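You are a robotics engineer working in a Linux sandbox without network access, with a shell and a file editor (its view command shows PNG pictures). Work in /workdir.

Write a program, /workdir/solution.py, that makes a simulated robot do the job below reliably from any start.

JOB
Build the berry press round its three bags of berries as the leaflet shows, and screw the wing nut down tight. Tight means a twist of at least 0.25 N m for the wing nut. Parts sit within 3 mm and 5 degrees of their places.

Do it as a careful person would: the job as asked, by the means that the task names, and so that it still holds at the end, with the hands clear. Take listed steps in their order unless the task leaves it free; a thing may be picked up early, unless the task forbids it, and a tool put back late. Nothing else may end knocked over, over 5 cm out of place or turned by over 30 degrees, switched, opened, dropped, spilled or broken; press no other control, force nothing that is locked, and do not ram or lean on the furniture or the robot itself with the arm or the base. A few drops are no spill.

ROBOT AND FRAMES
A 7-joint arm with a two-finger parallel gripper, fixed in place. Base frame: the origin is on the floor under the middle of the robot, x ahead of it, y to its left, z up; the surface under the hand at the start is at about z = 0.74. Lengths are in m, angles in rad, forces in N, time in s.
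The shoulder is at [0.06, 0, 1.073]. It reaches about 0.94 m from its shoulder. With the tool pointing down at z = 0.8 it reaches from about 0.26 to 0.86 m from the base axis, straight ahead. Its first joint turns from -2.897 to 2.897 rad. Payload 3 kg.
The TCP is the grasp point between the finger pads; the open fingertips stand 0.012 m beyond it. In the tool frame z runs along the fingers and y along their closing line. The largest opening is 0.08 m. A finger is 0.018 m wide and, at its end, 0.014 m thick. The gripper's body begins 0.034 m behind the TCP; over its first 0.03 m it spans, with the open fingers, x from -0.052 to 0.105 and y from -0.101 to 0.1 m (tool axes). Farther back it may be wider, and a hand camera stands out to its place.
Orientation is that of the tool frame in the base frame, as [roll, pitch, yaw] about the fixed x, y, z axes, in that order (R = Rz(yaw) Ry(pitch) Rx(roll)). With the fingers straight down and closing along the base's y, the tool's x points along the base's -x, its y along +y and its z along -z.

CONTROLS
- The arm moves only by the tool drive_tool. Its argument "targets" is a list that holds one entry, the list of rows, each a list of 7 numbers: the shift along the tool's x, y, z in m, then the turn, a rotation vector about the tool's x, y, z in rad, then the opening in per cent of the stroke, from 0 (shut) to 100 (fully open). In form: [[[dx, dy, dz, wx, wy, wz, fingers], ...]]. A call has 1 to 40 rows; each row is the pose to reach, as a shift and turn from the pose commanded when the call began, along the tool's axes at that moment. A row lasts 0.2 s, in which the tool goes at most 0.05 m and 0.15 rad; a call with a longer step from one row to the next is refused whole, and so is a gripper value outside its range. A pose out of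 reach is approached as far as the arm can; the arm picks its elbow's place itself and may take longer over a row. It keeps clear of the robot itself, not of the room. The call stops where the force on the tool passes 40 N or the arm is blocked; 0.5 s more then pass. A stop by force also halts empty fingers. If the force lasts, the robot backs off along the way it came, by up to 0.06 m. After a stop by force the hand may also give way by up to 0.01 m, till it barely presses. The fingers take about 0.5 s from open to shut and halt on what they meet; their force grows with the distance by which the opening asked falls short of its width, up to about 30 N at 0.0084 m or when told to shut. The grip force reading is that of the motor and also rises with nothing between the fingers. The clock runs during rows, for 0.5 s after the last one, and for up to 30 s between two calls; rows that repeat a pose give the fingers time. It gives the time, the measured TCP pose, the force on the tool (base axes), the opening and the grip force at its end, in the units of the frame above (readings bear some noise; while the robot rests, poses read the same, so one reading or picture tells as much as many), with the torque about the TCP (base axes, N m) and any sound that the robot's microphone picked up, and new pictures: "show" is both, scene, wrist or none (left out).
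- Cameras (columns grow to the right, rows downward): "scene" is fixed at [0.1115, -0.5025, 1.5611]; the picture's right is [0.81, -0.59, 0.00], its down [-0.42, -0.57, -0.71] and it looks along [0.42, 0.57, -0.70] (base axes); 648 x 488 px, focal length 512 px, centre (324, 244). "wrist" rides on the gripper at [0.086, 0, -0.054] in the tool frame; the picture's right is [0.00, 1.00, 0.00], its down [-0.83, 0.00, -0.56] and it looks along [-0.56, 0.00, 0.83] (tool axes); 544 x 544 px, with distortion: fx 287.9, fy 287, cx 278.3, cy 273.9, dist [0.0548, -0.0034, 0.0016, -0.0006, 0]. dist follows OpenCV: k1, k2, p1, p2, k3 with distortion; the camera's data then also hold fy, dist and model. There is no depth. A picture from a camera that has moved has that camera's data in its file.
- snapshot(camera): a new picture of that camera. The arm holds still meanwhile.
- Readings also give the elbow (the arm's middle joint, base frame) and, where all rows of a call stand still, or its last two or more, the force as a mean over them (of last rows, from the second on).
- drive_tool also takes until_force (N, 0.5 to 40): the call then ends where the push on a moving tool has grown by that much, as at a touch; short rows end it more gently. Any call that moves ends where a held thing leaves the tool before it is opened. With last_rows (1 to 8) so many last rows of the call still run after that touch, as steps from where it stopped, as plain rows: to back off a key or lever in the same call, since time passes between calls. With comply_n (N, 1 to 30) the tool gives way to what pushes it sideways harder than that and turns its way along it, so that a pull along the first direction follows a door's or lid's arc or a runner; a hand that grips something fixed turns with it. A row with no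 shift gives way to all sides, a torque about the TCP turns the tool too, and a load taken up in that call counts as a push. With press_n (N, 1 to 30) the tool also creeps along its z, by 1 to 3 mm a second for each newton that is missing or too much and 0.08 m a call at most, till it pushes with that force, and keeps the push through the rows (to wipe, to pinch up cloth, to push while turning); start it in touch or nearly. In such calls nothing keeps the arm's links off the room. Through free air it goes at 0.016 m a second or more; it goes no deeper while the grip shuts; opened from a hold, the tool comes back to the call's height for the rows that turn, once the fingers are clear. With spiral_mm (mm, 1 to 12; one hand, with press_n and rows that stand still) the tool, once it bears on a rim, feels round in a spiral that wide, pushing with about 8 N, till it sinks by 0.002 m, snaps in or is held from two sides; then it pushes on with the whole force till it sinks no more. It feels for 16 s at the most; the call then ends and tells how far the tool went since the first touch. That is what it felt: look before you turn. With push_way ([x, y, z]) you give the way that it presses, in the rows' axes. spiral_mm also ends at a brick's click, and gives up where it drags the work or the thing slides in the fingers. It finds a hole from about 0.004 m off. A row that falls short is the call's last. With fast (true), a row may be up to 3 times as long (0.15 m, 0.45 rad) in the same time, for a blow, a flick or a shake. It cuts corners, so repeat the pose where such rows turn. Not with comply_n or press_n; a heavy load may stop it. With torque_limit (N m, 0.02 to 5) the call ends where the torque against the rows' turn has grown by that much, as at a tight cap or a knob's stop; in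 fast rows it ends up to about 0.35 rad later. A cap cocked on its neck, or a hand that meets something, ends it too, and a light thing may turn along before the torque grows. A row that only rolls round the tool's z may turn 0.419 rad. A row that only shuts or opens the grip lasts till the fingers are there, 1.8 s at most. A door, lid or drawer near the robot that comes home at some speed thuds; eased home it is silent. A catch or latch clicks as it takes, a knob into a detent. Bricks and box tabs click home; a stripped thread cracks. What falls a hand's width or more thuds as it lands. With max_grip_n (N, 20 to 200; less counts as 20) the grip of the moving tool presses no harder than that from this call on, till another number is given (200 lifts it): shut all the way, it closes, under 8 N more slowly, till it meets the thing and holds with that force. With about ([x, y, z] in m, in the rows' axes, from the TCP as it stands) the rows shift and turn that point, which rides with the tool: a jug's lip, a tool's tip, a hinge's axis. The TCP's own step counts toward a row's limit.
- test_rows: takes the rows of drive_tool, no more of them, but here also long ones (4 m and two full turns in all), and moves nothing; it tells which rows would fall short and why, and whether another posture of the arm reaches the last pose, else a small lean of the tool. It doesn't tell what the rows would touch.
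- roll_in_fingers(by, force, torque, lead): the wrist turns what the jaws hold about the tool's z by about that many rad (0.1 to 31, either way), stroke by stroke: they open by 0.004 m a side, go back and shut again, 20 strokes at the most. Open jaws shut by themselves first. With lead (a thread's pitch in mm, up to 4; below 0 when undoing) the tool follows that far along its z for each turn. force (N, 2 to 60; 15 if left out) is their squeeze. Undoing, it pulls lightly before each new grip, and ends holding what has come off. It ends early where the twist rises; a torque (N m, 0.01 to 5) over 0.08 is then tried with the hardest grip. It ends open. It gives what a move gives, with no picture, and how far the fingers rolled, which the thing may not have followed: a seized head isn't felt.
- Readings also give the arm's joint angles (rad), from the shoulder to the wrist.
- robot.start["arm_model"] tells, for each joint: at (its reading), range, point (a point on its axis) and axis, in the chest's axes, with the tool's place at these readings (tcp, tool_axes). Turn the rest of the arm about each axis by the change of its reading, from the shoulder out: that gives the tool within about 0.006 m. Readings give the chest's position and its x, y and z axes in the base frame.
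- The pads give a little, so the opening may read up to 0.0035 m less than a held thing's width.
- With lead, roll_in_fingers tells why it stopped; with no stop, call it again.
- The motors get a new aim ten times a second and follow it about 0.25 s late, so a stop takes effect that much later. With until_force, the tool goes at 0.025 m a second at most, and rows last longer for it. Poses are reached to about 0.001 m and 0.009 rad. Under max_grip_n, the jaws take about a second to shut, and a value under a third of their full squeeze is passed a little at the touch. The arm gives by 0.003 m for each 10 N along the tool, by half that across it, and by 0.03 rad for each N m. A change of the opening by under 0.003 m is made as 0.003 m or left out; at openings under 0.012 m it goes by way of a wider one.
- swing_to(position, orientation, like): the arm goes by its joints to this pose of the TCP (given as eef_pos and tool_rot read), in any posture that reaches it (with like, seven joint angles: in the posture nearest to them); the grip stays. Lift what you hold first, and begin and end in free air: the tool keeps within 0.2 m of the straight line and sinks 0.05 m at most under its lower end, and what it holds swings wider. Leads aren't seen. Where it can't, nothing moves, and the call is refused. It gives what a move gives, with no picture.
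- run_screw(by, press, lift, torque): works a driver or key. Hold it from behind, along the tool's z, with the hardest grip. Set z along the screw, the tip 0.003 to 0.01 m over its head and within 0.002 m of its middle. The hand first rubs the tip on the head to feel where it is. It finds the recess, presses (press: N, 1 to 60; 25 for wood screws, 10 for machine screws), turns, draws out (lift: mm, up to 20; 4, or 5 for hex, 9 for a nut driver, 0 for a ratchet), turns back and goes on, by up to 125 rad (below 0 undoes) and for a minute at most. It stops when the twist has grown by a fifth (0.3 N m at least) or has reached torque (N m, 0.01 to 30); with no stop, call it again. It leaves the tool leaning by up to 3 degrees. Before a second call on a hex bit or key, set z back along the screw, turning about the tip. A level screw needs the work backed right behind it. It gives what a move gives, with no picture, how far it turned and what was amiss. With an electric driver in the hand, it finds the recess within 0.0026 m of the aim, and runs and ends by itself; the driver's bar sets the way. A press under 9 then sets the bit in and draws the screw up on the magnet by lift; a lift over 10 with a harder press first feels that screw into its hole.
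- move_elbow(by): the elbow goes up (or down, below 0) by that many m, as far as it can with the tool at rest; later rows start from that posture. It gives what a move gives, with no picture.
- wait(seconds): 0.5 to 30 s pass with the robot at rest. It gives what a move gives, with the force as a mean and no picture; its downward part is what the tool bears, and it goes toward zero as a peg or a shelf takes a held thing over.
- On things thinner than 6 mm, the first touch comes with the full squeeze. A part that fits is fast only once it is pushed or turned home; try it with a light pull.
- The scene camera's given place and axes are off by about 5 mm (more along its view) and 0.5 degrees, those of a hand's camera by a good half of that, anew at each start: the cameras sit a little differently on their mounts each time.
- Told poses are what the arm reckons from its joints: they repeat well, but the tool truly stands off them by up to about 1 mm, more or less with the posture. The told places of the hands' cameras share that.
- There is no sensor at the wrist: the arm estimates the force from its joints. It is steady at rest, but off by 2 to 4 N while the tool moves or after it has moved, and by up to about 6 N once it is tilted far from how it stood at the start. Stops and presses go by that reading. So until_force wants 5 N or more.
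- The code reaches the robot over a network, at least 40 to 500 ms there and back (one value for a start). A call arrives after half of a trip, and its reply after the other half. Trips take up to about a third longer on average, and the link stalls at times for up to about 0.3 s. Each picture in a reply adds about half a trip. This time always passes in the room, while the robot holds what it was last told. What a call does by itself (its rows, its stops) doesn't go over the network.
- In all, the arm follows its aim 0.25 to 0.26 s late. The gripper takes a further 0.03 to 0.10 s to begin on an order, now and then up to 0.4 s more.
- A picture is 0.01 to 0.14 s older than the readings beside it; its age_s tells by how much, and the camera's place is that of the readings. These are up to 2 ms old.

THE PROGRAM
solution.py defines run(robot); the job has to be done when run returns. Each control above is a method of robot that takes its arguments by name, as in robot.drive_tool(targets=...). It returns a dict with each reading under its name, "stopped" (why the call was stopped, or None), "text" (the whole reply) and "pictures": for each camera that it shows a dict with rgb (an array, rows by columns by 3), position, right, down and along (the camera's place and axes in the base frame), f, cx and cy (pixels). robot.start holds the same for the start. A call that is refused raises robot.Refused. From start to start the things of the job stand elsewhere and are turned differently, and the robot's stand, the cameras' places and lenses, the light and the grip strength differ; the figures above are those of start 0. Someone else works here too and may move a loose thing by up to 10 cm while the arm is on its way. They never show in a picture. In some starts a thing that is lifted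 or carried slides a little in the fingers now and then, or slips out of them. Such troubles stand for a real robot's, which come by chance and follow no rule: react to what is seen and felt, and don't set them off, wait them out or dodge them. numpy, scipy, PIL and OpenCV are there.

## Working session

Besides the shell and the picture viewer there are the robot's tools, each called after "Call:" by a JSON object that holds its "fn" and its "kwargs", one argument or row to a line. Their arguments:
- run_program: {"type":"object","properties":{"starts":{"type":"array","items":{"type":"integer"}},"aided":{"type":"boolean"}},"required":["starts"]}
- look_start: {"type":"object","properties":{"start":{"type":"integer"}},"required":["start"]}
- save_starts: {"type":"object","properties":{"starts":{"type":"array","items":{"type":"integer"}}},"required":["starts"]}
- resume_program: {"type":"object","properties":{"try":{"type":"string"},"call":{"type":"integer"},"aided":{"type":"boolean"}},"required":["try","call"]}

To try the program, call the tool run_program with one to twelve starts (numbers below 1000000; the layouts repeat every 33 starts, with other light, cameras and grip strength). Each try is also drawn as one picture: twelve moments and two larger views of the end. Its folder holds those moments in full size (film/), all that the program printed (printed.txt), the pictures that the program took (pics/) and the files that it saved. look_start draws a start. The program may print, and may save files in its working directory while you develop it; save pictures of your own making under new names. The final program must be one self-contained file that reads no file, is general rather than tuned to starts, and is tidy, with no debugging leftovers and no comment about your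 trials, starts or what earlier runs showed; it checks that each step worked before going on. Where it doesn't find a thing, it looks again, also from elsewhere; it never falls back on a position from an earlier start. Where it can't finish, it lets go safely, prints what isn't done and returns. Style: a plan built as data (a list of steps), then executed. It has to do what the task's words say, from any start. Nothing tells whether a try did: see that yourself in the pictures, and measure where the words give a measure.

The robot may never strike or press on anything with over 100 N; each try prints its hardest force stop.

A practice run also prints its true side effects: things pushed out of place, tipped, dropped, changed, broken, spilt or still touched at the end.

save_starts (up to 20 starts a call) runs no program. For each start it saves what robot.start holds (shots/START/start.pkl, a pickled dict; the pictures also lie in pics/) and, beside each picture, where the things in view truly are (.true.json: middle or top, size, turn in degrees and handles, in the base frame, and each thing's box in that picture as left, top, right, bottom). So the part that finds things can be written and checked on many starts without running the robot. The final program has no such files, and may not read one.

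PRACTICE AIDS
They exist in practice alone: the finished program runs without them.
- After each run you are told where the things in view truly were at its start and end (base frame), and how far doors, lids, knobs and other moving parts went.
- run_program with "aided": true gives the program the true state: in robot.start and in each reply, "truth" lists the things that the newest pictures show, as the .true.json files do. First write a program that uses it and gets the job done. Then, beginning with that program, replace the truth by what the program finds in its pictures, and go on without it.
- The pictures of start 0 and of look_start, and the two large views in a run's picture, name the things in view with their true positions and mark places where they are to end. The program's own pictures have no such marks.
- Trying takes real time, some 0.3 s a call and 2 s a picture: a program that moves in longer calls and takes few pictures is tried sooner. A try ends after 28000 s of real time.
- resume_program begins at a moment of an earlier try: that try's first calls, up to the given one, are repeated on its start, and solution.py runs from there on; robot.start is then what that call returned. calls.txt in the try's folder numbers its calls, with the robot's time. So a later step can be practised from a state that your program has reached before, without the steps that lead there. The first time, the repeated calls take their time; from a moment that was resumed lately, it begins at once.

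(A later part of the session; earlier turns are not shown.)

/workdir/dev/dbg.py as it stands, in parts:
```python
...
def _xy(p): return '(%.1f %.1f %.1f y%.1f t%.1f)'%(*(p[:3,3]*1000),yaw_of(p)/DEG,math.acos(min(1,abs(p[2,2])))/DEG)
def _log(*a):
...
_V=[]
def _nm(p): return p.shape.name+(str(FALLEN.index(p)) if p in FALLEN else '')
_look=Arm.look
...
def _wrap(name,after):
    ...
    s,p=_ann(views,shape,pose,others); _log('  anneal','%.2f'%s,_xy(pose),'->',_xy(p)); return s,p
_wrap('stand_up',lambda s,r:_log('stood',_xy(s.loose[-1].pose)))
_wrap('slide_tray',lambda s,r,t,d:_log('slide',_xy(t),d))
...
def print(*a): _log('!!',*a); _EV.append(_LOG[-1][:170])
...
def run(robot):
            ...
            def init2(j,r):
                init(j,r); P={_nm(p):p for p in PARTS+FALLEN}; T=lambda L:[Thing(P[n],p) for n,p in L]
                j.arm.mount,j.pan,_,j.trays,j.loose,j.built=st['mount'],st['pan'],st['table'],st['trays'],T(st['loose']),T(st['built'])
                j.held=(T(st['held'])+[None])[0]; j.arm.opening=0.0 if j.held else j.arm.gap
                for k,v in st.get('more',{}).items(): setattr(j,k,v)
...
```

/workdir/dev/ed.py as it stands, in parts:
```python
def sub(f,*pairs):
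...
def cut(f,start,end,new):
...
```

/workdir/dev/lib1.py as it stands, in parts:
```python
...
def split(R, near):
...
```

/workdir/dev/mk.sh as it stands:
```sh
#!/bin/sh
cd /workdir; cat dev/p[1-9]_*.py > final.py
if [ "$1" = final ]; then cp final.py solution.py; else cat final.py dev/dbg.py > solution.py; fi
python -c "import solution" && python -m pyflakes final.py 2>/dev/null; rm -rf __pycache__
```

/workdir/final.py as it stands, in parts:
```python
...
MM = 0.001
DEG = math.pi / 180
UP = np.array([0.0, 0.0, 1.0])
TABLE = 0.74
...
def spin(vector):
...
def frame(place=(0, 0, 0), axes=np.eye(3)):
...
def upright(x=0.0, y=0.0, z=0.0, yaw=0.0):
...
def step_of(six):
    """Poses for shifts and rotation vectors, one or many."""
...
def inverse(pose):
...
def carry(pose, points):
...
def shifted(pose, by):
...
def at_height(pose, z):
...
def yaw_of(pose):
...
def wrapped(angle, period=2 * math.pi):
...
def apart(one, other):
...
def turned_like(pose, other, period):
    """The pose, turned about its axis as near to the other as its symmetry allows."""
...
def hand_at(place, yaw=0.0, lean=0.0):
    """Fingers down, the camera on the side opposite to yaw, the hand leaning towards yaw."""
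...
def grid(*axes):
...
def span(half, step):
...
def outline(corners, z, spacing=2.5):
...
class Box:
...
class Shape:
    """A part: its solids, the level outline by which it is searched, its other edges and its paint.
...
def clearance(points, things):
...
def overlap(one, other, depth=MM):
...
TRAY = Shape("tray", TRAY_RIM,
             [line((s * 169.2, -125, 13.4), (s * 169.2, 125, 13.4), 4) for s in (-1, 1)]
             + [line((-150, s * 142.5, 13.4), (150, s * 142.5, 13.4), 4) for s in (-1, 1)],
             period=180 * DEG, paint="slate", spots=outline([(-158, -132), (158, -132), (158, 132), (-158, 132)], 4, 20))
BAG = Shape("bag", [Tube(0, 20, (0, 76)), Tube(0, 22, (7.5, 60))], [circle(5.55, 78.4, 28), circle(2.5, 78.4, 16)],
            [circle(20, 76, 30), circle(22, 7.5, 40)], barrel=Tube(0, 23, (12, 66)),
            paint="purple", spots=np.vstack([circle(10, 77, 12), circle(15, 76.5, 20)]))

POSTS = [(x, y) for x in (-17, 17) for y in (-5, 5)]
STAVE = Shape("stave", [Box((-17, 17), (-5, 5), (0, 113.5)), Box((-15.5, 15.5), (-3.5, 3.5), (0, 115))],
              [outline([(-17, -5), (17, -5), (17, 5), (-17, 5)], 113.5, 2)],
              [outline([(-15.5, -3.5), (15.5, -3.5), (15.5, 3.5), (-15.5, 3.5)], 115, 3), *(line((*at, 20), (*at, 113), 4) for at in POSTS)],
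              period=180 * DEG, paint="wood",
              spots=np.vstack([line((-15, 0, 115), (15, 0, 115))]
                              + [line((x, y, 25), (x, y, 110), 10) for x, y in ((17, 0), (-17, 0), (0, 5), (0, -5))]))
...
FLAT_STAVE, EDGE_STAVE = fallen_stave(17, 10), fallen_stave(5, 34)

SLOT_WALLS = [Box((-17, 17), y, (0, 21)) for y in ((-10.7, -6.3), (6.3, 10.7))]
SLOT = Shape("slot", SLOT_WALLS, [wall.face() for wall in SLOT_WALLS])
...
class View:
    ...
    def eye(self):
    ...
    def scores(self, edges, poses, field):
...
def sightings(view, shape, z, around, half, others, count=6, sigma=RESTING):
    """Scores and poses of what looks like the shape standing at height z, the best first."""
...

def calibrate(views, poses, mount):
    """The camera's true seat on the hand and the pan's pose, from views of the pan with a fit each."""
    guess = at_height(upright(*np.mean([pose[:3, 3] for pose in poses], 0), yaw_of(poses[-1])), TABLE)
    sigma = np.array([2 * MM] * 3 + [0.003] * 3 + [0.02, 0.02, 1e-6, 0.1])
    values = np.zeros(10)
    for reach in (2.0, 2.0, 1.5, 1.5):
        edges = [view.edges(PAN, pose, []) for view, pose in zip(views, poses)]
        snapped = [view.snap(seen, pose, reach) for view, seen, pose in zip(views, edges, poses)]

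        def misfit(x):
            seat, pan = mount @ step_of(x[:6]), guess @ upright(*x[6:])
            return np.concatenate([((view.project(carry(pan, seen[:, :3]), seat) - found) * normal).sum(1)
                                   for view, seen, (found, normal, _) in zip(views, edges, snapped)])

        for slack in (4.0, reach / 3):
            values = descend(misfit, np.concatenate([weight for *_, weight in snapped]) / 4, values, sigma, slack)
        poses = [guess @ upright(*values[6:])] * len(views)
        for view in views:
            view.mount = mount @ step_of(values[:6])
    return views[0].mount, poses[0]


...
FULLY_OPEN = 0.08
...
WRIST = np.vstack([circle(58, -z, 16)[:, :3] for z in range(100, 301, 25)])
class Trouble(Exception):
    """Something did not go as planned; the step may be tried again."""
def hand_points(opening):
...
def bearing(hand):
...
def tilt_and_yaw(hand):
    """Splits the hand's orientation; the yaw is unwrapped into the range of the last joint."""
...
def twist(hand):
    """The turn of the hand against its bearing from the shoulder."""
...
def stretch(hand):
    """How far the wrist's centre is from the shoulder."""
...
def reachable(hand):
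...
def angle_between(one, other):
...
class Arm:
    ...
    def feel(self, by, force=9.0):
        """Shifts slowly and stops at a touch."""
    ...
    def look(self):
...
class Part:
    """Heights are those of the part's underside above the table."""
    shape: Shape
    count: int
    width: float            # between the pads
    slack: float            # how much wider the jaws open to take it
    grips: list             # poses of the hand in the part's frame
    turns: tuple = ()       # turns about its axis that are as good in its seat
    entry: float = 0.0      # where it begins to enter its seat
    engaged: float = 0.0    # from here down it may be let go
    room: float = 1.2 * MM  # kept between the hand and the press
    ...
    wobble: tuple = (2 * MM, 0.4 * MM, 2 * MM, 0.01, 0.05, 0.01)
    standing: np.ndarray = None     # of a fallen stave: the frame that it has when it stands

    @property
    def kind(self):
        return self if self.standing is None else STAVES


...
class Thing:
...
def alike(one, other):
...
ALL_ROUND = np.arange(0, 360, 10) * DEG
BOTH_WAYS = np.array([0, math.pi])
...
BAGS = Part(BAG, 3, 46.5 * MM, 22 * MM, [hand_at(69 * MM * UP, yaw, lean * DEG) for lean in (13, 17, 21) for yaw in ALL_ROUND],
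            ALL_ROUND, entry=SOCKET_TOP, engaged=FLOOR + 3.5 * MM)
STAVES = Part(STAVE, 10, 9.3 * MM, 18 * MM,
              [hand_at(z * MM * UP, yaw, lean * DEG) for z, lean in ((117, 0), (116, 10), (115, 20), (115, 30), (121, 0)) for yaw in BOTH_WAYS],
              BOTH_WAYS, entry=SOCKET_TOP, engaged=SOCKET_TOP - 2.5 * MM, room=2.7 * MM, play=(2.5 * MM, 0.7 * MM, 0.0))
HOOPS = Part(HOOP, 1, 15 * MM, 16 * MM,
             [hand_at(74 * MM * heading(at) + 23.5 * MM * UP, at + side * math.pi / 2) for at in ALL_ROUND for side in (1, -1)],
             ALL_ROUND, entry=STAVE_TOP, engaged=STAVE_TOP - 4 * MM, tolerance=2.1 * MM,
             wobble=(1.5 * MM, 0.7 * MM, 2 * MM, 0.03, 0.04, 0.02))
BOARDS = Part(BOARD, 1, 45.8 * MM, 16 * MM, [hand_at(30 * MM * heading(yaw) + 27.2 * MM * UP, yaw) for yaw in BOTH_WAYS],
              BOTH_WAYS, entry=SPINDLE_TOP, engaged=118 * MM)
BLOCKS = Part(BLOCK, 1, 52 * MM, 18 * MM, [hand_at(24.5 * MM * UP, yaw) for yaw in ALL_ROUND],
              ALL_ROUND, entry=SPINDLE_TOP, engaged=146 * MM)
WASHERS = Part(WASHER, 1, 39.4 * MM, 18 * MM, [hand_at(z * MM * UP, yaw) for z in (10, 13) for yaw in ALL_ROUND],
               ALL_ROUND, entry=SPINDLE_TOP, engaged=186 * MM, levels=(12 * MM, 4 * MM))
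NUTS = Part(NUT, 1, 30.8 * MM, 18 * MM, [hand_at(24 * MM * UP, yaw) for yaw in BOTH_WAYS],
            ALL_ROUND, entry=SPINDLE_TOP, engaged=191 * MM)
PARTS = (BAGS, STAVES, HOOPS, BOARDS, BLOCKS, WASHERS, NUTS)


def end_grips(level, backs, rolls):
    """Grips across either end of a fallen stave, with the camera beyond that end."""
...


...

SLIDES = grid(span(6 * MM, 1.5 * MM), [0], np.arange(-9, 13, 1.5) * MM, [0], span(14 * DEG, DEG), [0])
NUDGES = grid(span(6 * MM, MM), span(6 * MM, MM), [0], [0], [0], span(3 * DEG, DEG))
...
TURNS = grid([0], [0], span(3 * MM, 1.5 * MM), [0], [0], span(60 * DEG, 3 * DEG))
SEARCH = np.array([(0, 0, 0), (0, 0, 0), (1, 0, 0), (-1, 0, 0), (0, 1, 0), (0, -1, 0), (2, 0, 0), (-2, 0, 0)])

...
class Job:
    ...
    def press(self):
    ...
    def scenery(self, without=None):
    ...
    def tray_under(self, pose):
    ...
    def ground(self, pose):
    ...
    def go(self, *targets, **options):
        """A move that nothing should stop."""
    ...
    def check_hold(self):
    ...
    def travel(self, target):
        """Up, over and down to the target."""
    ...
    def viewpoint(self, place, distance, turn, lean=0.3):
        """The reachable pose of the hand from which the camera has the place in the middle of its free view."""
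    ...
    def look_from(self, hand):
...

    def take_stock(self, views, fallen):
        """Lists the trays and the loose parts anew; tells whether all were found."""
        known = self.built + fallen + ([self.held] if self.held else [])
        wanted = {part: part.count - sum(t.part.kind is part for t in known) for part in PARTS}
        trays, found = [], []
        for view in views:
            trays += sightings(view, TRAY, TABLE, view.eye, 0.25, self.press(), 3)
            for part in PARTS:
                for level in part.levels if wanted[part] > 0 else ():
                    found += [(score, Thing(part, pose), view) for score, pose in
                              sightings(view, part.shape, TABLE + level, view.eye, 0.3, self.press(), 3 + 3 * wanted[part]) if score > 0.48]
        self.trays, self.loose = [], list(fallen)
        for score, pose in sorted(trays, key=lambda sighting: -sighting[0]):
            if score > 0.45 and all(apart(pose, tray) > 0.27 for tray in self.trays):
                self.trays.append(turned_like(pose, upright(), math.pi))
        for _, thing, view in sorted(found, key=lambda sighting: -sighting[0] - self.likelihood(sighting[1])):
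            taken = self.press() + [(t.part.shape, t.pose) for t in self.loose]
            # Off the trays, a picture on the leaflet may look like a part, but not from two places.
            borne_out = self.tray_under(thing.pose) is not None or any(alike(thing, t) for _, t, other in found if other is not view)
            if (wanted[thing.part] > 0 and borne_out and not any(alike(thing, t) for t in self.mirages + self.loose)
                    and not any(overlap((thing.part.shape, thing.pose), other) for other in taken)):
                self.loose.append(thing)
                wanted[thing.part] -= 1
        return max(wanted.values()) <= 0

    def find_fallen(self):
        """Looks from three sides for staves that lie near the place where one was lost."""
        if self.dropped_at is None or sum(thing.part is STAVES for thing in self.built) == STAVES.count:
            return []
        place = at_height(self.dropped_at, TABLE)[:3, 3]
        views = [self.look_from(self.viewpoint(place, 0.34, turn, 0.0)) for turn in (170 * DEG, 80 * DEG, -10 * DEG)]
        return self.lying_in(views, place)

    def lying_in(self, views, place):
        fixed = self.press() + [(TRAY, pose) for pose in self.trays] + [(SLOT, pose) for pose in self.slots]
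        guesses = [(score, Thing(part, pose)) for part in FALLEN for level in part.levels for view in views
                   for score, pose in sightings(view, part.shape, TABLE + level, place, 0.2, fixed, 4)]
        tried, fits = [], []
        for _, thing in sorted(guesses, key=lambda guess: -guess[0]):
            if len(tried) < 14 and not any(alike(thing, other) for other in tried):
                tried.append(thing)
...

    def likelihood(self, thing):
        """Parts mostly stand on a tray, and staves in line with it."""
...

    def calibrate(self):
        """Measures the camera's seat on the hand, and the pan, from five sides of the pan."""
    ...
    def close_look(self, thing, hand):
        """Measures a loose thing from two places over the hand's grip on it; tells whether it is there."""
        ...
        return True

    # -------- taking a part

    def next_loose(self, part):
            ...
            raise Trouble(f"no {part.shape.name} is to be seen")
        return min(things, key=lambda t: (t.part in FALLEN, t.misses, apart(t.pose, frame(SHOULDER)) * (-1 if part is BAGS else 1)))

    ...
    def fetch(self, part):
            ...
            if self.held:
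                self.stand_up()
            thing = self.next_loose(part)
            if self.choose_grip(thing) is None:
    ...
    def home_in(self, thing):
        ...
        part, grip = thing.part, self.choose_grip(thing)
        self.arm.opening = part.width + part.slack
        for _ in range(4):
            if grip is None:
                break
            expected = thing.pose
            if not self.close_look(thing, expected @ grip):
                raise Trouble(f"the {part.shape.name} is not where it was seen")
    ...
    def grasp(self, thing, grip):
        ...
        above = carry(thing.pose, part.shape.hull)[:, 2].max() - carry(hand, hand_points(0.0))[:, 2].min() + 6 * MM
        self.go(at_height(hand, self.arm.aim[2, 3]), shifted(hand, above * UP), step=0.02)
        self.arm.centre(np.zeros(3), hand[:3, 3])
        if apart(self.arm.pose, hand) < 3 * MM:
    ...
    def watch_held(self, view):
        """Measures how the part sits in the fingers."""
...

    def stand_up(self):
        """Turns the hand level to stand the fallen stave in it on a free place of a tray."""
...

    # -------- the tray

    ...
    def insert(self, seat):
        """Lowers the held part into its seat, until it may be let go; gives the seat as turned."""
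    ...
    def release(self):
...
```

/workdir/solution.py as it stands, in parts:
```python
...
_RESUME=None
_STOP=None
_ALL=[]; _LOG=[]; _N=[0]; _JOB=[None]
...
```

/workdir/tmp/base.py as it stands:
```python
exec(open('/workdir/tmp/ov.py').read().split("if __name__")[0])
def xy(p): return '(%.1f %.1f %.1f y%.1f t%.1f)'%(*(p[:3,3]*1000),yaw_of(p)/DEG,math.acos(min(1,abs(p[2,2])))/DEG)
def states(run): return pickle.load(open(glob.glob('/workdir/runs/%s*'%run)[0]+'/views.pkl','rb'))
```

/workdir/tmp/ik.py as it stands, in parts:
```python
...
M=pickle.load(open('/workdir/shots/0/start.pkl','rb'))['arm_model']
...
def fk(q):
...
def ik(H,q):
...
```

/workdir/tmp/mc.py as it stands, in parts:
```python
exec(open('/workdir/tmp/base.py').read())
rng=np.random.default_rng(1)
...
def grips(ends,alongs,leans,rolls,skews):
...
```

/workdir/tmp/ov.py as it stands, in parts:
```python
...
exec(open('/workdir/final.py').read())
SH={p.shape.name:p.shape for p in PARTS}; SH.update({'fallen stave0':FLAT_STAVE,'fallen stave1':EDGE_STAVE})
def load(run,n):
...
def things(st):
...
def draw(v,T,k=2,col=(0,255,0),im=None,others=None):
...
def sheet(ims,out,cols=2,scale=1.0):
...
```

View /workdir/tmp/o.png

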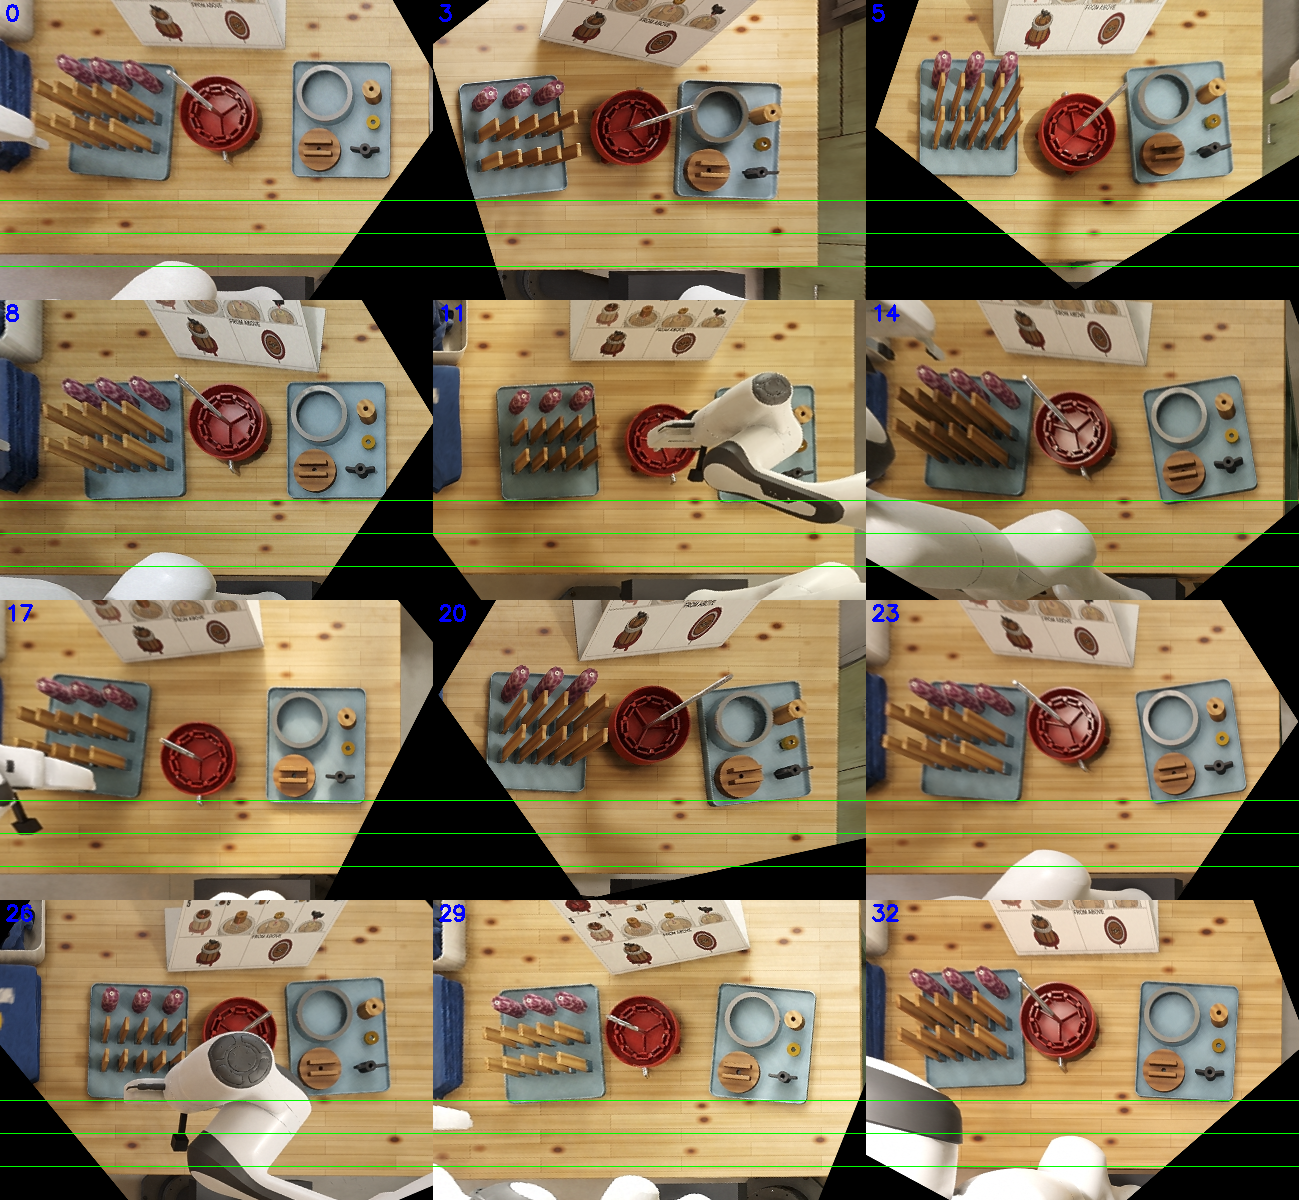

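```bash
cd /workdir && cat > tmp/b1.py <<'E'
exec(open('/workdir/tmp/base.py').read())
LB=Shape("lying bag",[Box((-38,38),(-22,22),(0,22)),Box((-33,33),(-14,14),(0,44))],
  [outline([(39,-15),(39,15),(31,23),(-31,23),(-39,15),(-39,-15),(-31,-23),(31,-23)],23)],period=180*DEG,paint="purple",spots=grid(span(25,5),(-8,0,8),[44])*MM)
run='032_start107'; V=states(run); ims=[]
for st in V:
    if 36<=st['n']<=58 or 100<st['n']<125:
        v,_=load(run,st['n']); T=things(st); press=T[:1+len(st['built'])]
        f=sightings(v,LB,TABLE+4*MM,v.eye,0.3,press,6)
        print(st['n'],np.round(v.eye*1000),[('%.2f'%s,xy(p)) for s,p in f[:3]])
        if f and len(ims)<6 and f[0][0]>0.3: ims.append(draw(v,[(LB,f[0][1])]))
sheet(ims,'tmp/o.png',3,0.5)
E
python tmp/b1.py
```

```text
36 [625. 447. 952.] [('0.57', '(693.9 293.1 744.0 y121.6 t0.0)'), ('0.55', '(654.2 499.8 744.0 y99.0 t0.0)'), ('0.49', '(654.4 492.9 744.0 y100.7 t0.0)')]
38 [ 648.  453. 1170.] [('0.67', '(654.6 499.7 744.0 y99.2 t0.0)'), ('0.50', '(686.1 301.9 744.0 y99.3 t0.0)'), ('0.47', '(656.7 486.7 744.0 y98.8 t0.0)')]
40 [ 629.  130. 1170.] [('0.61', '(684.6 317.3 744.0 y70.7 t0.0)'), ('0.52', '(684.4 310.5 744.0 y82.6 t0.0)'), ('0.00', '(575.8 115.8 744.0 y13.5 t0.0)')]
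42 [ 627. -195. 1170.] [('0.00', '(675.8 76.8 744.0 y67.4 t0.0)'), ('0.00', '(682.8 97.8 744.0 y80.8 t0.0)'), ('0.00', '(559.5 34.7 744.0 y158.3 t0.0)')]
44 [ 497. -256. 1070.] [('0.48', '(549.0 21.6 744.0 y127.2 t0.0)'), ('0.42', '(570.0 -2.7 744.0 y169.7 t0.0)'), ('0.41', '(584.6 -4.2 744.0 y160.4 t0.0)')]
46 [ 500.   -6. 1070.] [('0.00', '(580.4 125.6 744.0 y12.7 t0.0)'), ('0.00', '(606.8 12.1 744.0 y171.2 t0.0)'), ('0.00', '(567.2 104.5 744.0 y44.4 t0.0)')]
48 [ 504.  245. 1070.] [('0.67', '(692.9 315.6 744.0 y24.0 t0.0)'), ('0.55', '(689.2 294.9 744.0 y133.4 t0.0)'), ('0.45', '(683.0 294.5 744.0 y119.0 t0.0)')]
50 [ 505.  496. 1069.] [('0.36', '(618.2 513.7 744.0 y11.0 t0.0)'), ('0.35', '(657.4 504.2 744.0 y109.9 t0.0)'), ('0.32', '(662.5 526.5 744.0 y-0.1 t0.0)')]
52 [773. 294. 988.] [('0.58', '(655.0 495.1 744.0 y105.1 t0.0)'), ('0.54', '(653.1 503.5 744.0 y105.1 t0.0)'), ('0.54', '(658.0 488.9 744.0 y97.9 t0.0)')]
54 [ 703.  244. 1071.] [('0.71', '(655.3 495.3 744.0 y99.1 t0.0)'), ('0.65', '(657.6 483.3 744.0 y101.9 t0.0)'), ('0.56', '(653.9 504.1 744.0 y99.1 t0.0)')]
56 [ 701.   -6. 1071.] [('0.00', '(544.9 64.9 744.0 y38.0 t0.0)'), ('0.00', '(605.6 146.6 744.0 y50.7 t0.0)'), ('0.00', '(548.9 92.6 744.0 y130.0 t0.0)')]
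58 [ 698. -256. 1070.] [('0.22', '(559.9 19.6 744.0 y134.9 t0.0)')]
101 [ 629.  129. 1170.] [('0.00', '(575.7 116.9 744.0 y16.8 t0.0)'), ('0.00', '(561.7 95.9 744.0 y47.1 t0.0)'), ('0.00', '(673.7 114.1 744.0 y121.2 t0.0)')]
103 [ 648.  453. 1169.] [('0.63', '(654.5 499.7 744.0 y99.0 t0.0)'), ('0.43', '(656.7 485.8 744.0 y99.1 t0.0)')]
105 [ 497. -256. 1069.] [('0.48', '(570.3 -3.0 744.0 y170.3 t0.0)'), ('0.48', '(548.2 21.3 744.0 y127.7 t0.0)'), ('0.44', '(583.1 -4.6 744.0 y174.7 t0.0)')]
107 [ 500.   -6. 1070.] [('0.00', '(683.5 51.9 744.0 y50.7 t0.0)'), ('0.00', '(564.8 103.3 744.0 y50.7 t0.0)'), ('0.00', '(596.5 15.0 744.0 y177.5 t0.0)')]
109 [ 504.  245. 1070.] [('0.46', '(618.2 476.1 744.0 y176.8 t0.0)'), ('0.42', '(649.1 490.1 744.0 y64.2 t0.0)'), ('0.31', '(656.1 489.9 744.0 y83.2 t0.0)')]
113 [ 504.  497. 1069.] [('0.42', '(666.1 525.3 744.0 y7.2 t0.0)'), ('0.34', '(656.9 509.5 744.0 y112.7 t0.0)'), ('0.34', '(632.7 527.7 744.0 y8.7 t0.0)')]
115 [773. 295. 987.] [('0.57', '(654.3 495.8 744.0 y105.4 t0.0)'), ('0.51', '(653.1 503.9 744.0 y104.5 t0.0)'), ('0.51', '(652.2 509.8 744.0 y105.0 t0.0)')]
117 [ 703.  245. 1070.] [('0.66', '(654.7 495.0 744.0 y99.1 t0.0)'), ('0.61', '(656.4 483.3 744.0 y99.2 t0.0)'), ('0.53', '(653.6 503.3 744.0 y98.6 t0.0)')]
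119 [ 700.   -6. 1070.] [('0.00', '(673.9 116.9 744.0 y101.5 t0.0)'), ('0.00', '(646.2 160.4 744.0 y139.5 t0.0)'), ('0.00', '(596.1 24.6 744.0 y19.0 t0.0)')]
121 [ 699. -256. 1069.] []
123 [ 627. -194. 1170.] [('0.00', '(675.0 76.9 744.0 y60.5 t0.0)'), ('0.00', '(567.3 32.2 744.0 y161.4 t0.0)'), ('0.00', '(682.0 97.9 744.0 y80.7 t0.0)')]
```

```bash
cd /workdir && cp -r dev tmp/dev_032 && cat dev/ed.py && python - <<'E'
import sys; sys.path.insert(0,'dev')
from ed import *
sub('p2_shapes.py',('''POSTS = [(x, y)''','''LYING_BAG = Shape("lying bag", [Box((-38, 38), (-22, 22), (0, 22)), Box((-33, 33), (-14, 14), (0, 44))],
                  [outline([(39, -15), (39, 15), (31, 23), (-31, 23), (-39, 15), (-39, -15), (-31, -23), (31, -23)], 23)],
                  period=180 * DEG, paint="purple", spots=grid(span(25, 5), (-8, 0, 8), [44]) * MM)

POSTS = [(x, y)'''),
('''SLOT_WALLS = [''','''SLOT_PLACES = grid((-73.5, 11.5), span(100, 50), [4]) * MM     # on the tray that holds the staves
SLOT_WALLS = ['''))
sub('p6_job.py',('''    standing: np.ndarray = None     # of a fallen stave: the frame that it has when it stands

    @property
    def kind(self):
        return self if self.standing is None else STAVES
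''','''    becomes: "Part" = None          # of a fallen part: what it is once it has been set right
    righted: np.ndarray = None      # and the frame that it then has

    @property
    def kind(self):
        return self if self.becomes is None else self.becomes.kind
'''))
cut('p6_job.py','def end_grips(','SLIDES = ','''def lying_grips(level, ends, alongs, backs, leans, rolls=(0,), skews=(0,)):
    """Grips across a lying part, towards one end of it and with the camera beyond that end; in mm and degrees."""
    return [upright(yaw=end * DEG) @ frame((along * MM, 0, level * MM), spin([roll * DEG, 0, 0]))
            @ hand_at(np.zeros(3), math.pi + skew * DEG, -lean * DEG) @ frame((0, 0, -back * MM))
            for end, along, back, lean, roll, skew in grid(ends, alongs, backs, leans, rolls, skews)]


FALLEN = (
    Part(FLAT_STAVE, 0, 34 * MM, 11 * MM, lying_grips(5, (0, 180), range(46, 20, -4), (5, 8.3, 10), (0, 15), (-15, 0, 15)),
         levels=(3 * MM, 19 * MM), wobble=(2 * MM, 0.7 * MM, 2 * MM, 0.1, 0.05, 0.01),
         becomes=STAVES, righted=frame((-57.5 * MM, 0, 5 * MM), [[0, 0, 1], [1, 0, 0], [0, 1, 0]])),
    Part(EDGE_STAVE, 0, 9.3 * MM, 12 * MM, lying_grips(28, (0, 180), range(46, 20, -4), (2, 7), (0, 15)),
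         becomes=STAVES, righted=frame((-57.5 * MM, 0, 17 * MM), [[0, 0, 1], [0, -1, 0], [1, 0, 0]])),
)
# A toppled bag is taken anyhow and laid out in the open, where it can be taken by its head and stood up.
LAID_OUT = Part(LYING_BAG, 0, 46.5 * MM, 22 * MM, lying_grips(23, [0], [20], [3], [25]),
                becomes=BAGS, righted=frame((-39 * MM, 0, 23 * MM), [[0, 0, 1], [0, 1, 0], [-1, 0, 0]]))
TOPPLED = Part(LYING_BAG, 0, 46.5 * MM, 30 * MM, lying_grips(23, (0, 180), (0, 11, 22), [4], (0, 12, 25, -15, -30), (0, -15, 15), (0, -30, 30)),
               becomes=LAID_OUT, righted=np.eye(4))

''')
sub('p6_job.py',('''SEARCH = np.array(''','''RING_SHIFTS = grid(span(5 * MM, 0.5 * MM), span(5 * MM, 0.5 * MM), span(4 * MM, 4 * MM), [0], [0], [0])
BARE_PLACES = [upright(x, y, TABLE, yaw) for x, y, yaw in grid((0.31, 0.36, 0.41), span(0.3, 0.1), ALL_ROUND)]
SEARCH = np.array('''))
cut('p6_job.py','    def take_stock(','    def find_fallen(','''    def take_stock(self, views, fallen):
        """Lists the trays and the loose parts anew; tells whether all were found."""
        trays = [sighting for view in views for sighting in sightings(view, TRAY, TABLE, view.eye, 0.25, self.press(), 3)]
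        self.trays, self.loose = [], list(fallen)
        for score, pose in sorted(trays, key=lambda sighting: -sighting[0]):
            if score > 0.45 and all(apart(pose, tray) > 0.27 for tray in self.trays):
                self.trays.append(turned_like(pose, upright(), math.pi))
        self.accept(self.in_slots(views) + self.search(views, ON_TRAYS))
        self.accept(self.search(views, (STAVES, TOPPLED)))
        return not any(self.missing(part) for part in PARTS)

    def missing(self, part):
        return max(0, part.count - sum(thing.part.kind is part for thing in self.built + self.loose + [self.held] if thing))

    def in_slots(self, views):
        """The best sighting of a stave at each of the slots, whichever tray has them."""
        found = []
        for tray, slot in itertools.product(self.trays if self.missing(STAVES) else (), SLOT_PLACES):
            seen = [(score, Thing(STAVES, pose)) for view in views
                    for score, pose in sightings(view, STAVE, TABLE + slot[2], carry(tray, slot), 16 * MM, self.press(), 2)
                    if score > 0.42 and abs(wrapped(yaw_of(pose) - yaw_of(tray), math.pi)) < 6 * DEG]
            found += sorted(seen, key=lambda sighting: -sighting[0])[:1]
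        return found

    def search(self, views, parts):
        """Scored sightings of the missing parts; one in an odd place, perhaps a picture on the leaflet, needs a second view."""
        seen = [(score, Thing(part, pose), view)
                for part in parts if self.missing(part.kind) for level in part.levels for view in views
                for score, pose in sightings(view, part.shape, TABLE + level, view.eye, 0.3, self.press(), 3 + 3 * self.missing(part.kind))
                if score > 0.48]
        found = []
        for score, thing, view in seen:
            if thing.part in ON_TRAYS and self.tray_under(thing.pose) is not None:
                found.append((score, thing))
            elif any(alike(thing, again) for _, again, other in seen if other is not view):
                found.append((score - 0.2, thing))
        return found

    def accept(self, found):
        """Lists the best sightings that leave each other room, as many as are missing."""
        for _, thing in sorted(found, key=lambda sighting: -sighting[0]):
            taken = self.press() + [(t.part.shape, t.pose) for t in self.loose]
            if (self.missing(thing.part.kind) and not any(alike(thing, t) for t in self.mirages + self.loose)
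                    and not any(overlap((thing.part.shape, thing.pose), other) for other in taken)):
                self.loose.append(thing)

''')
cut('p6_job.py','    def likelihood(','    def calibrate(','')
sub('p6_job.py',('''PARTS = (BAGS, STAVES, HOOPS, BOARDS, BLOCKS, WASHERS, NUTS)''','''ON_TRAYS = (BAGS, HOOPS, BOARDS, BLOCKS, WASHERS, NUTS)
PARTS = (STAVES, *ON_TRAYS)'''),
('''    # -------- taking a part
''','''    def look_down_on(self, bag, hand):
        """Measures a lying bag from straight above; tells whether it is there."""
        view = self.look_from(self.viewpoint(bag.pose[:3, 3], 0.27, twist(hand)))
        found = sightings(view, LYING_BAG, self.ground(bag.pose), bag.pose[:3, 3], 0.05, self.scenery(bag), 4)
        if not found or found[0][0] < 0.4:
            return False
        bag.pose = turned_like(found[0][1], bag.pose, math.pi)
        if bag.part is LAID_OUT:
            bag.pose = max((bag.pose @ upright(yaw=end) for end in BOTH_WAYS), key=self.ring_score)
        return True

    def ring_score(self, bag):
        """Looks at one end of a laid-out bag for the ring that ties its head."""
        view = self.look_from(shifted(bag @ LAID_OUT.grips[0], 0.05 * UP))
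        return view.scores(BAG.top, bag @ LAID_OUT.righted @ step_of(RING_SHIFTS), view.sharp).max()

    # -------- taking a part
'''),
('''(t.part in FALLEN, t.misses,''','''(t.part is not part, t.misses,'''),
('''                self.stand_up()
''','''                self.set_right()
'''),
('''        self.arm.opening = part.width + part.slack
        for _ in range(4):''','''        self.arm.opening = part.width + part.slack
        measure = self.look_down_on if part.shape is LYING_BAG else self.close_look
        for _ in range(4):'''),
('''            if not self.close_look(thing, expected @ grip):''','''            if not measure(thing, expected @ grip):'''),
('''        self.go(at_height(hand, self.arm.aim[2, 3]), shifted(hand, above * UP), step=0.02)
''','''        if angle_between(hand, self.arm.aim) > 30 * DEG:
            self.travel(shifted(hand, 0.07 * UP))
        self.go(at_height(hand, self.arm.aim[2, 3]), shifted(hand, above * UP), step=0.02)
'''))
cut('p6_job.py','    def stand_up(','    # -------- the tray','''    def bare_place(self, inside):
        """The roomiest place on the table in front of the trays for a frame that rides with the hand."""
        points = np.vstack([WRIST, hand_points(FULLY_OPEN), carry(self.held.pose, self.held.part.shape.hull)])
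        places = []
        for place in BARE_PLACES:
            hand = place @ inverse(inside)
            if 80 * DEG < abs(twist(hand)) < 125 * DEG and reachable(hand) and apart(place, frame()) > 0.38:
                room = clearance(carry(hand, points), self.scenery())
                places += [(min(room, 0.06) - 0.02 * abs(twist(hand) - 90 * DEG), place)] if room > 5 * MM else []
        if not places:
            raise Trouble(f"there is no room to set the {self.held.part.shape.name} down")
        return max(places, key=lambda option: option[0])[1]

    def set_right(self):
        """Sets the fallen part in the hand down on the bare table, turning the hand over as far as that takes."""
        part = self.held.part
        if part in FALLEN and inverse(self.held.pose)[0, 3] < 0:
            self.held.pose, self.taken_from = (pose @ upright(yaw=math.pi) for pose in (self.held.pose, self.taken_from))
        place = self.bare_place(self.held.pose @ part.righted)
        hand = place @ inverse(self.held.pose @ part.righted)
        erect = hand_at(hand[:3, 3] + 0.12 * UP, tilt_and_yaw(hand)[1])
        self.travel(erect)
        self.go(shifted(hand, 0.08 * UP))
        if part in FALLEN:
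            self.watch_held(self.arm.look())
            hand = place @ inverse(self.held.pose @ part.righted)
        self.go(shifted(hand, 8 * MM * UP), step=0.02)
        self.arm.feel(-0.014 * UP, 7)
        self.check_hold()
        self.release()
        self.loose.append(Thing(part.becomes, place))
        self.go(erect)

''')
s=open('dev/dbg.py').read()
s=s.replace("def _nm(p): return p.shape.name+(str(FALLEN.index(p)) if p in FALLEN else '')","_X=FALLEN+(LAID_OUT,TOPPLED)\ndef _nm(p): return p.shape.name+(str(_X.index(p)) if p in _X else '')")
s=s.replace("_wrap('stand_up',","_wrap('ring_score',lambda s,r,b:_log('  ring %.2f'%r,_xy(b)))\n_wrap('look_down_on',lambda s,r,t,h:_log('  down',r,_nm(t.part),_xy(t.pose),'grip',_xy(inverse(t.pose)@h)))\n_wrap('set_right',").replace("for p in PARTS+FALLEN}","for p in PARTS+_X}")
open('dev/dbg.py','w').write(s)
s=open('tmp/ov.py').read().replace("'fallen stave1':EDGE_STAVE","'fallen stave1':EDGE_STAVE,'lying bag2':LYING_BAG,'lying bag3':LYING_BAG"); open('tmp/ov.py','w').write(s)
E
dev/mk.sh; python -m pyflakes final.py; cat dev/res.py tmp/ik.py
```

```text
def sub(f,*pairs):
    f='/workdir/dev/'+f; s=open(f).read()
    for a,b in pairs:
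        assert s.count(a)==1,(f,a,s.count(a)); s=s.replace(a,b)
    open(f,'w').write(s)
def cut(f,start,end,new):
    f='/workdir/dev/'+f; s=open(f).read(); assert s.count(start)==1,(start,s.count(start)); a=s.index(start); b=s.index(end,a+1) if end else len(s)
    open(f,'w').write(s[:a]+new+s[b:])
# usage: res.py run view_n step_prefix  -> solution.py resumes with the state saved at that view
import sys,pickle,glob,subprocess
subprocess.run(['/workdir/dev/mk.sh'])
d=glob.glob('/workdir/runs/%s*'%sys.argv[1])[0]; n=int(sys.argv[2])
V=pickle.load(open(d+'/views.pkl','rb')); st=[v for v in V if v['n']<=n][-1]; st.pop('truth',None)
s=open('/workdir/solution.py').read().replace('_RESUME=None','_RESUME=%r'%pickle.dumps((st,sys.argv[3],n)))
open('/workdir/solution.py','w').write(s); print(d,'state of view',st['n'],'held',[h[0] for h in st['held']],'built',len(st['built']),'loose',len(st['loose']))
exec(open('/workdir/tmp/base.py').read())
from scipy.optimize import least_squares
M=pickle.load(open('/workdir/shots/0/start.pkl','rb'))['arm_model']
P=np.array(M['point'])+[0,0,1.073]; A=np.array(M['axis']); q0=np.array(M['at']); T0=frame(np.array(M['tcp'])+[0,0,1.073],np.array(M['tool_axes']).T)
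def fk(q):
    T=np.eye(4); pts=[]
    for p,a,d in zip(P,A,q-q0):
        pts.append(carry(T,p)); R=spin(a/np.linalg.norm(a)*d); T=T@frame(p-R@p,R)
    return T@T0,np.array(pts)
def ik(H,q):
    def f(q):
        T,_=fk(q); return np.r_[(T[:3,3]-H[:3,3])*3,Rotation.from_matrix(T[:3,:3]@H[:3,:3].T).as_rotvec(),q[2]*0.1]
    return least_squares(f,q).x
if __name__=='__main__':
  for r in (0.5,0.6):
    for L in (62,90):
        for tau in (-90,-60,60,90,120,150):
            place=SHOULDER*[1,1,0]+r*heading(0.7)+0.84*UP
            q=q0.copy(); q[6]=-tau*DEG
            for l in np.linspace(0,L,8):
                H=hand_at(place,0.7+tau*DEG,l*DEG); q=ik(H,q)
            _,pts=fk(q)
            print(r,L,tau,np.round(q,2),'wrist',np.round(pts[5]*1000-[0,0,740]),'elbow z %.0f'%(pts[3][2]*1000-740),'stretch %.3f'%stretch(H))
python3.13: No module named pyflakes
```

```bash
cd /workdir && cat > tmp/ik2.py <<'E'
exec(open('/workdir/tmp/ik.py').read().split("if __name__")[0])
print(np.round(M['range'],2).tolist())
for x,y in ((0.31,0.3),(0.36,0.2),(0.41,0.0),(0.41,0.3),(0.31,-0.3)):
  for L,z in ((65,0.061),(90,0.10)):
    for tau in (90,-90):
        place=np.array([x,y,TABLE+z]); b=bearing(frame(place))
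        q=q0.copy(); q[0]=b; q[6]=-tau*DEG
        for l in np.linspace(0,L,8):
            H=hand_at(place+0.12*UP*(1-l/L),b+tau*DEG,l*DEG); q=ik(H,q)
        _,pts=fk(q)
        print(x,y,L,tau,np.round(q,2),'wrist',np.round(pts[5]*1000-[0,0,740]),'elbow',np.round(pts[3]*1000-[0,0,740]),'stretch %.3f'%stretch(H))
E
python tmp/ik2.py; grep -h stood runs/031*/log.txt; grep -h "stop" runs/031*/log.txt | head -5 | cut -c1-200
```

```text
[[-2.86, 2.86], [-1.73, 1.73], [-2.86, 2.86], [0.1, 3.04], [-2.86, 2.86], [-0.58, 3.12], [-3.65, 2.08]]
0.31 0.3 65 90 [ 1.27  0.48 -0.    2.4  -1.08  1.25 -0.26] wrist [179. 380. 226.] elbow [126. 209. 575.] stretch 0.385
0.31 0.3 65 -90 [ 0.49  0.48 -0.    2.4   1.08  1.25  0.26] wrist [412. 186. 226.] elbow [254. 102. 575.] stretch 0.385
0.31 0.3 90 90 [ 1.38  0.63 -0.    2.27 -1.08  1.69 -0.21] wrist [139. 418. 186.] elbow [107. 249. 539.] stretch 0.421
0.31 0.3 90 -90 [ 0.37  0.63 -0.    2.27  1.08  1.69  0.21] wrist [457. 153. 186.] elbow [296.  91. 539.] stretch 0.421
0.36 0.2 65 90 [ 1.    0.44 -0.    2.48 -1.07  1.23 -0.21] wrist [261. 316. 226.] elbow [173. 177. 583.] stretch 0.361
0.36 0.2 65 -90 [ 0.17  0.44 -0.    2.48  1.07  1.23  0.21] wrist [428.  64. 226.] elbow [267.  36. 583.] stretch 0.361
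0.36 0.2 90 90 [ 1.13  0.6   0.    2.34 -1.04  1.67 -0.17] wrist [233. 364. 187.] elbow [166. 223. 547.] stretch 0.399
0.36 0.2 90 -90 [ 0.05  0.6  -0.    2.34  1.04  1.67  0.17] wrist [462.  19. 187.] elbow [306.  12. 547.] stretch 0.399
0.41 0.0 65 90 [ 0.43  0.43 -0.    2.51 -1.07  1.23 -0.2 ] wrist [393. 151. 227.] elbow [248.  86. 586.] stretch 0.352
0.41 0.0 65 -90 [-0.43  0.43 -0.    2.51  1.07  1.23  0.2 ] wrist [ 393. -151.  227.] elbow [248. -85. 586.] stretch 0.352
0.41 0.0 90 90 [ 0.55  0.59 -0.    2.37 -1.03  1.67 -0.16] wrist [396. 207. 187.] elbow [268. 128. 550.] stretch 0.392
0.41 0.0 90 -90 [-0.55  0.59  0.    2.37  1.03  1.67  0.16] wrist [ 396. -207.  187.] elbow [ 268. -128.  550.] stretch 0.392
0.41 0.3 65 90 [ 1.05  0.58  0.    2.2  -1.1   1.28 -0.36] wrist [287. 396. 223.] elbow [180. 210. 552.] stretch 0.444
0.41 0.3 65 -90 [ 0.37  0.58 -0.    2.2   1.1   1.28  0.36] wrist [486. 164. 223.] elbow [286.  87. 552.] stretch 0.444
0.41 0.3 90 90 [ 1.15  0.72 -0.    2.07 -1.15  1.72 -0.32] wrist [254. 439. 184.] elbow [169. 248. 516.] stretch 0.476
0.41 0.3 90 -90 [ 0.26  0.72 -0.    2.07  1.15  1.72  0.32] wrist [524. 125. 184.] elbow [321.  70. 516.] stretch 0.476
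0.31 -0.3 65 90 [-0.49  0.48  0.    2.4  -1.08  1.25 -0.26] wrist [ 412. -186.  226.] elbow [ 254. -102.  575.] stretch 0.385
0.31 -0.3 65 -90 [-1.27  0.48 -0.    2.4   1.08  1.25  0.26] wrist [ 179. -380.  226.] elbow [ 126. -209.  575.] stretch 0.385
0.31 -0.3 90 90 [-0.37  0.63  0.    2.27 -1.08  1.69 -0.21] wrist [ 457. -153.  186.] elbow [296. -91. 539.] stretch 0.421
0.31 -0.3 90 -90 [-1.38  0.63  0.    2.27  1.08  1.69  0.21] wrist [ 139. -418.  186.] elbow [ 107. -249.  539.] stretch 0.421
[286 566s] stood (458.1 372.3 744.0 y56.0 t0.0)
[318 631s] stood (465.1 472.1 744.0 y96.0 t0.0)
[222 0s]   stop {'seconds': 0.5} [0.6297, 0.2177, 0.9848] F [-0.5, -0.5, -1.7] T [0.14, -0.18, -0.18] gap 0.0211  
[236 431s]   stop {'seconds': 1.0} [0.6064, 0.5015, 0.9463] F [-1.2, -0.7, -2.2] T [0.18, -0.24, -0.06] gap 0.03  
[251 452s]   stop {'seconds': 1.0} [0.602, 0.5575, 0.9252] F [-1.9, -1.6, -0.7] T [0.21, -0.24, -0.2] gap 0.03  
[283 557s]   stop {'until_force': 7} [0.4544, 0.374, 0.8362] F [1.2, -1.3, 1.2] T [-0.01, 0.02, 0.2] gap 0.034 stopped in row 6: touch; the commanded pose now lies on the row's line, as far along as t
[315 622s]   stop {'until_force': 7} [0.4602, 0.4735, 0.835] F [1.9, -1.2, 0.3] T [-0.03, 0.13, 0.35] gap 0.034 stopped in row 6: touch; the commanded pose now lies on the row's line, as far along as 
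```

```bash
cd /workdir && python - <<'E'
import sys; sys.path.insert(0,'dev')
from ed import *
sub('p6_job.py',('grid((0.31, 0.36, 0.41), span(0.3, 0.1), ALL_ROUND)','grid((0.33, 0.37, 0.41), span(0.21, 0.07), ALL_ROUND)'),
('0.02 * abs(twist(hand) - 90 * DEG), place)','0.02 * abs(abs(twist(hand)) - 90 * DEG), place)'))
E
python dev/res.py 032_start107 34 'stand bag 2' && sed -i 's/^_STOP=None/_STOP="stand stave 2"/' solution.py
```

```text
/workdir/runs/032_start107 state of view 34 held [] built 1 loose 17
```

Call:
{"fn": "resume_program", "kwargs": {
  "try": "032_start107",
  "call": 36
}}

```text
start 107: the program ran to its end; ended at 621 s after 157 calls; force stops 0; side effects: none; picture: runs/033_start107/film.png
truly, at the start (base frame, m): berry press pan middle [0.586, 0.087, 0.837], turned -89.0 degrees; muslin berry bag middle [0.676, 0.49, 0.783], turned -88.0 degrees; muslin berry bag middle [0.68, 0.4, 0.783], turned -88.0 degrees; muslin berry bag middle [0.683, 0.31, 0.783], turned -88.0 degrees; press stave middle [0.496, 0.492, 0.801], turned -88.0 degrees; press stave middle [0.498, 0.442, 0.801], turned -88.0 degrees; press stave middle [0.5, 0.392, 0.801], turned -88.0 degrees; press stave middle [0.502, 0.343, 0.801], turned -88.0 degrees; press stave middle [0.504, 0.293, 0.801], turned -88.0 degrees; press stave middle [0.581, 0.496, 0.801], turned -88.0 degrees; press stave middle [0.583, 0.446, 0.801], turned -88.0 degrees; press stave middle [0.585, 0.396, 0.801], turned -88.0 degrees; press stave middle [0.587, 0.346, 0.801], turned -88.0 degrees; press stave middle [0.589, 0.296, 0.801], turned -88.0 degrees; basket hoop middle [0.645, -0.158, 0.754], turned -89.0 degrees; pressing board middle [0.485, -0.143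, 0.758], turned -89.0 degrees
truly, at the end (base frame, m): berry press pan middle [0.586, 0.087, 0.837], turned -89.0 degrees; muslin berry bag middle [0.656, 0.498, 0.767], turned 167.0 degrees; press stave middle [0.496, 0.492, 0.801], turned -88.0 degrees; press stave middle [0.498, 0.442, 0.801], turned -88.0 degrees; press stave middle [0.5, 0.393, 0.801], turned -88.0 degrees; press stave middle [0.502, 0.343, 0.801], turned -88.0 degrees; press stave middle [0.504, 0.293, 0.801], turned -88.0 degrees; press stave middle [0.581, 0.496, 0.801], turned -88.0 degrees; press stave middle [0.583, 0.446, 0.801], turned -88.0 degrees; press stave middle [0.585, 0.392, 0.802], turned -88.0 degrees; press stave middle [0.587, 0.346, 0.801], turned -88.0 degrees; press stave middle [0.589, 0.296, 0.801], turned -88.0 degrees; basket hoop middle [0.645, -0.158, 0.754], turned -89.0 degrees; pressing board middle [0.485, -0.143, 0.758], turned -89.0 degrees; pressing block middle [0.654, -0.295, 0.759], turned -89.0 degrees; press staves tray middle [0.575, 0.396, 0.752], turned -88.0 degrees
[128 382s] !! stand bag 3 between the ribs: the fingers missed the lying bag
[136 402s] !! stand bag 3 between the ribs: the fingers missed the lying bag
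[138 406s] !! stand bag 3 between the ribs: the lying bag is not where it was seen
[160 467s] !! stand bag 3 between the ribs: no bag is to be seen
[190 618s] !! stand bag 3 between the ribs: the fingers missed the lying bag
[191 621s] !! Not done: stand bag 3 between the ribs; stand stave 1 in its socket
cpu 213
```

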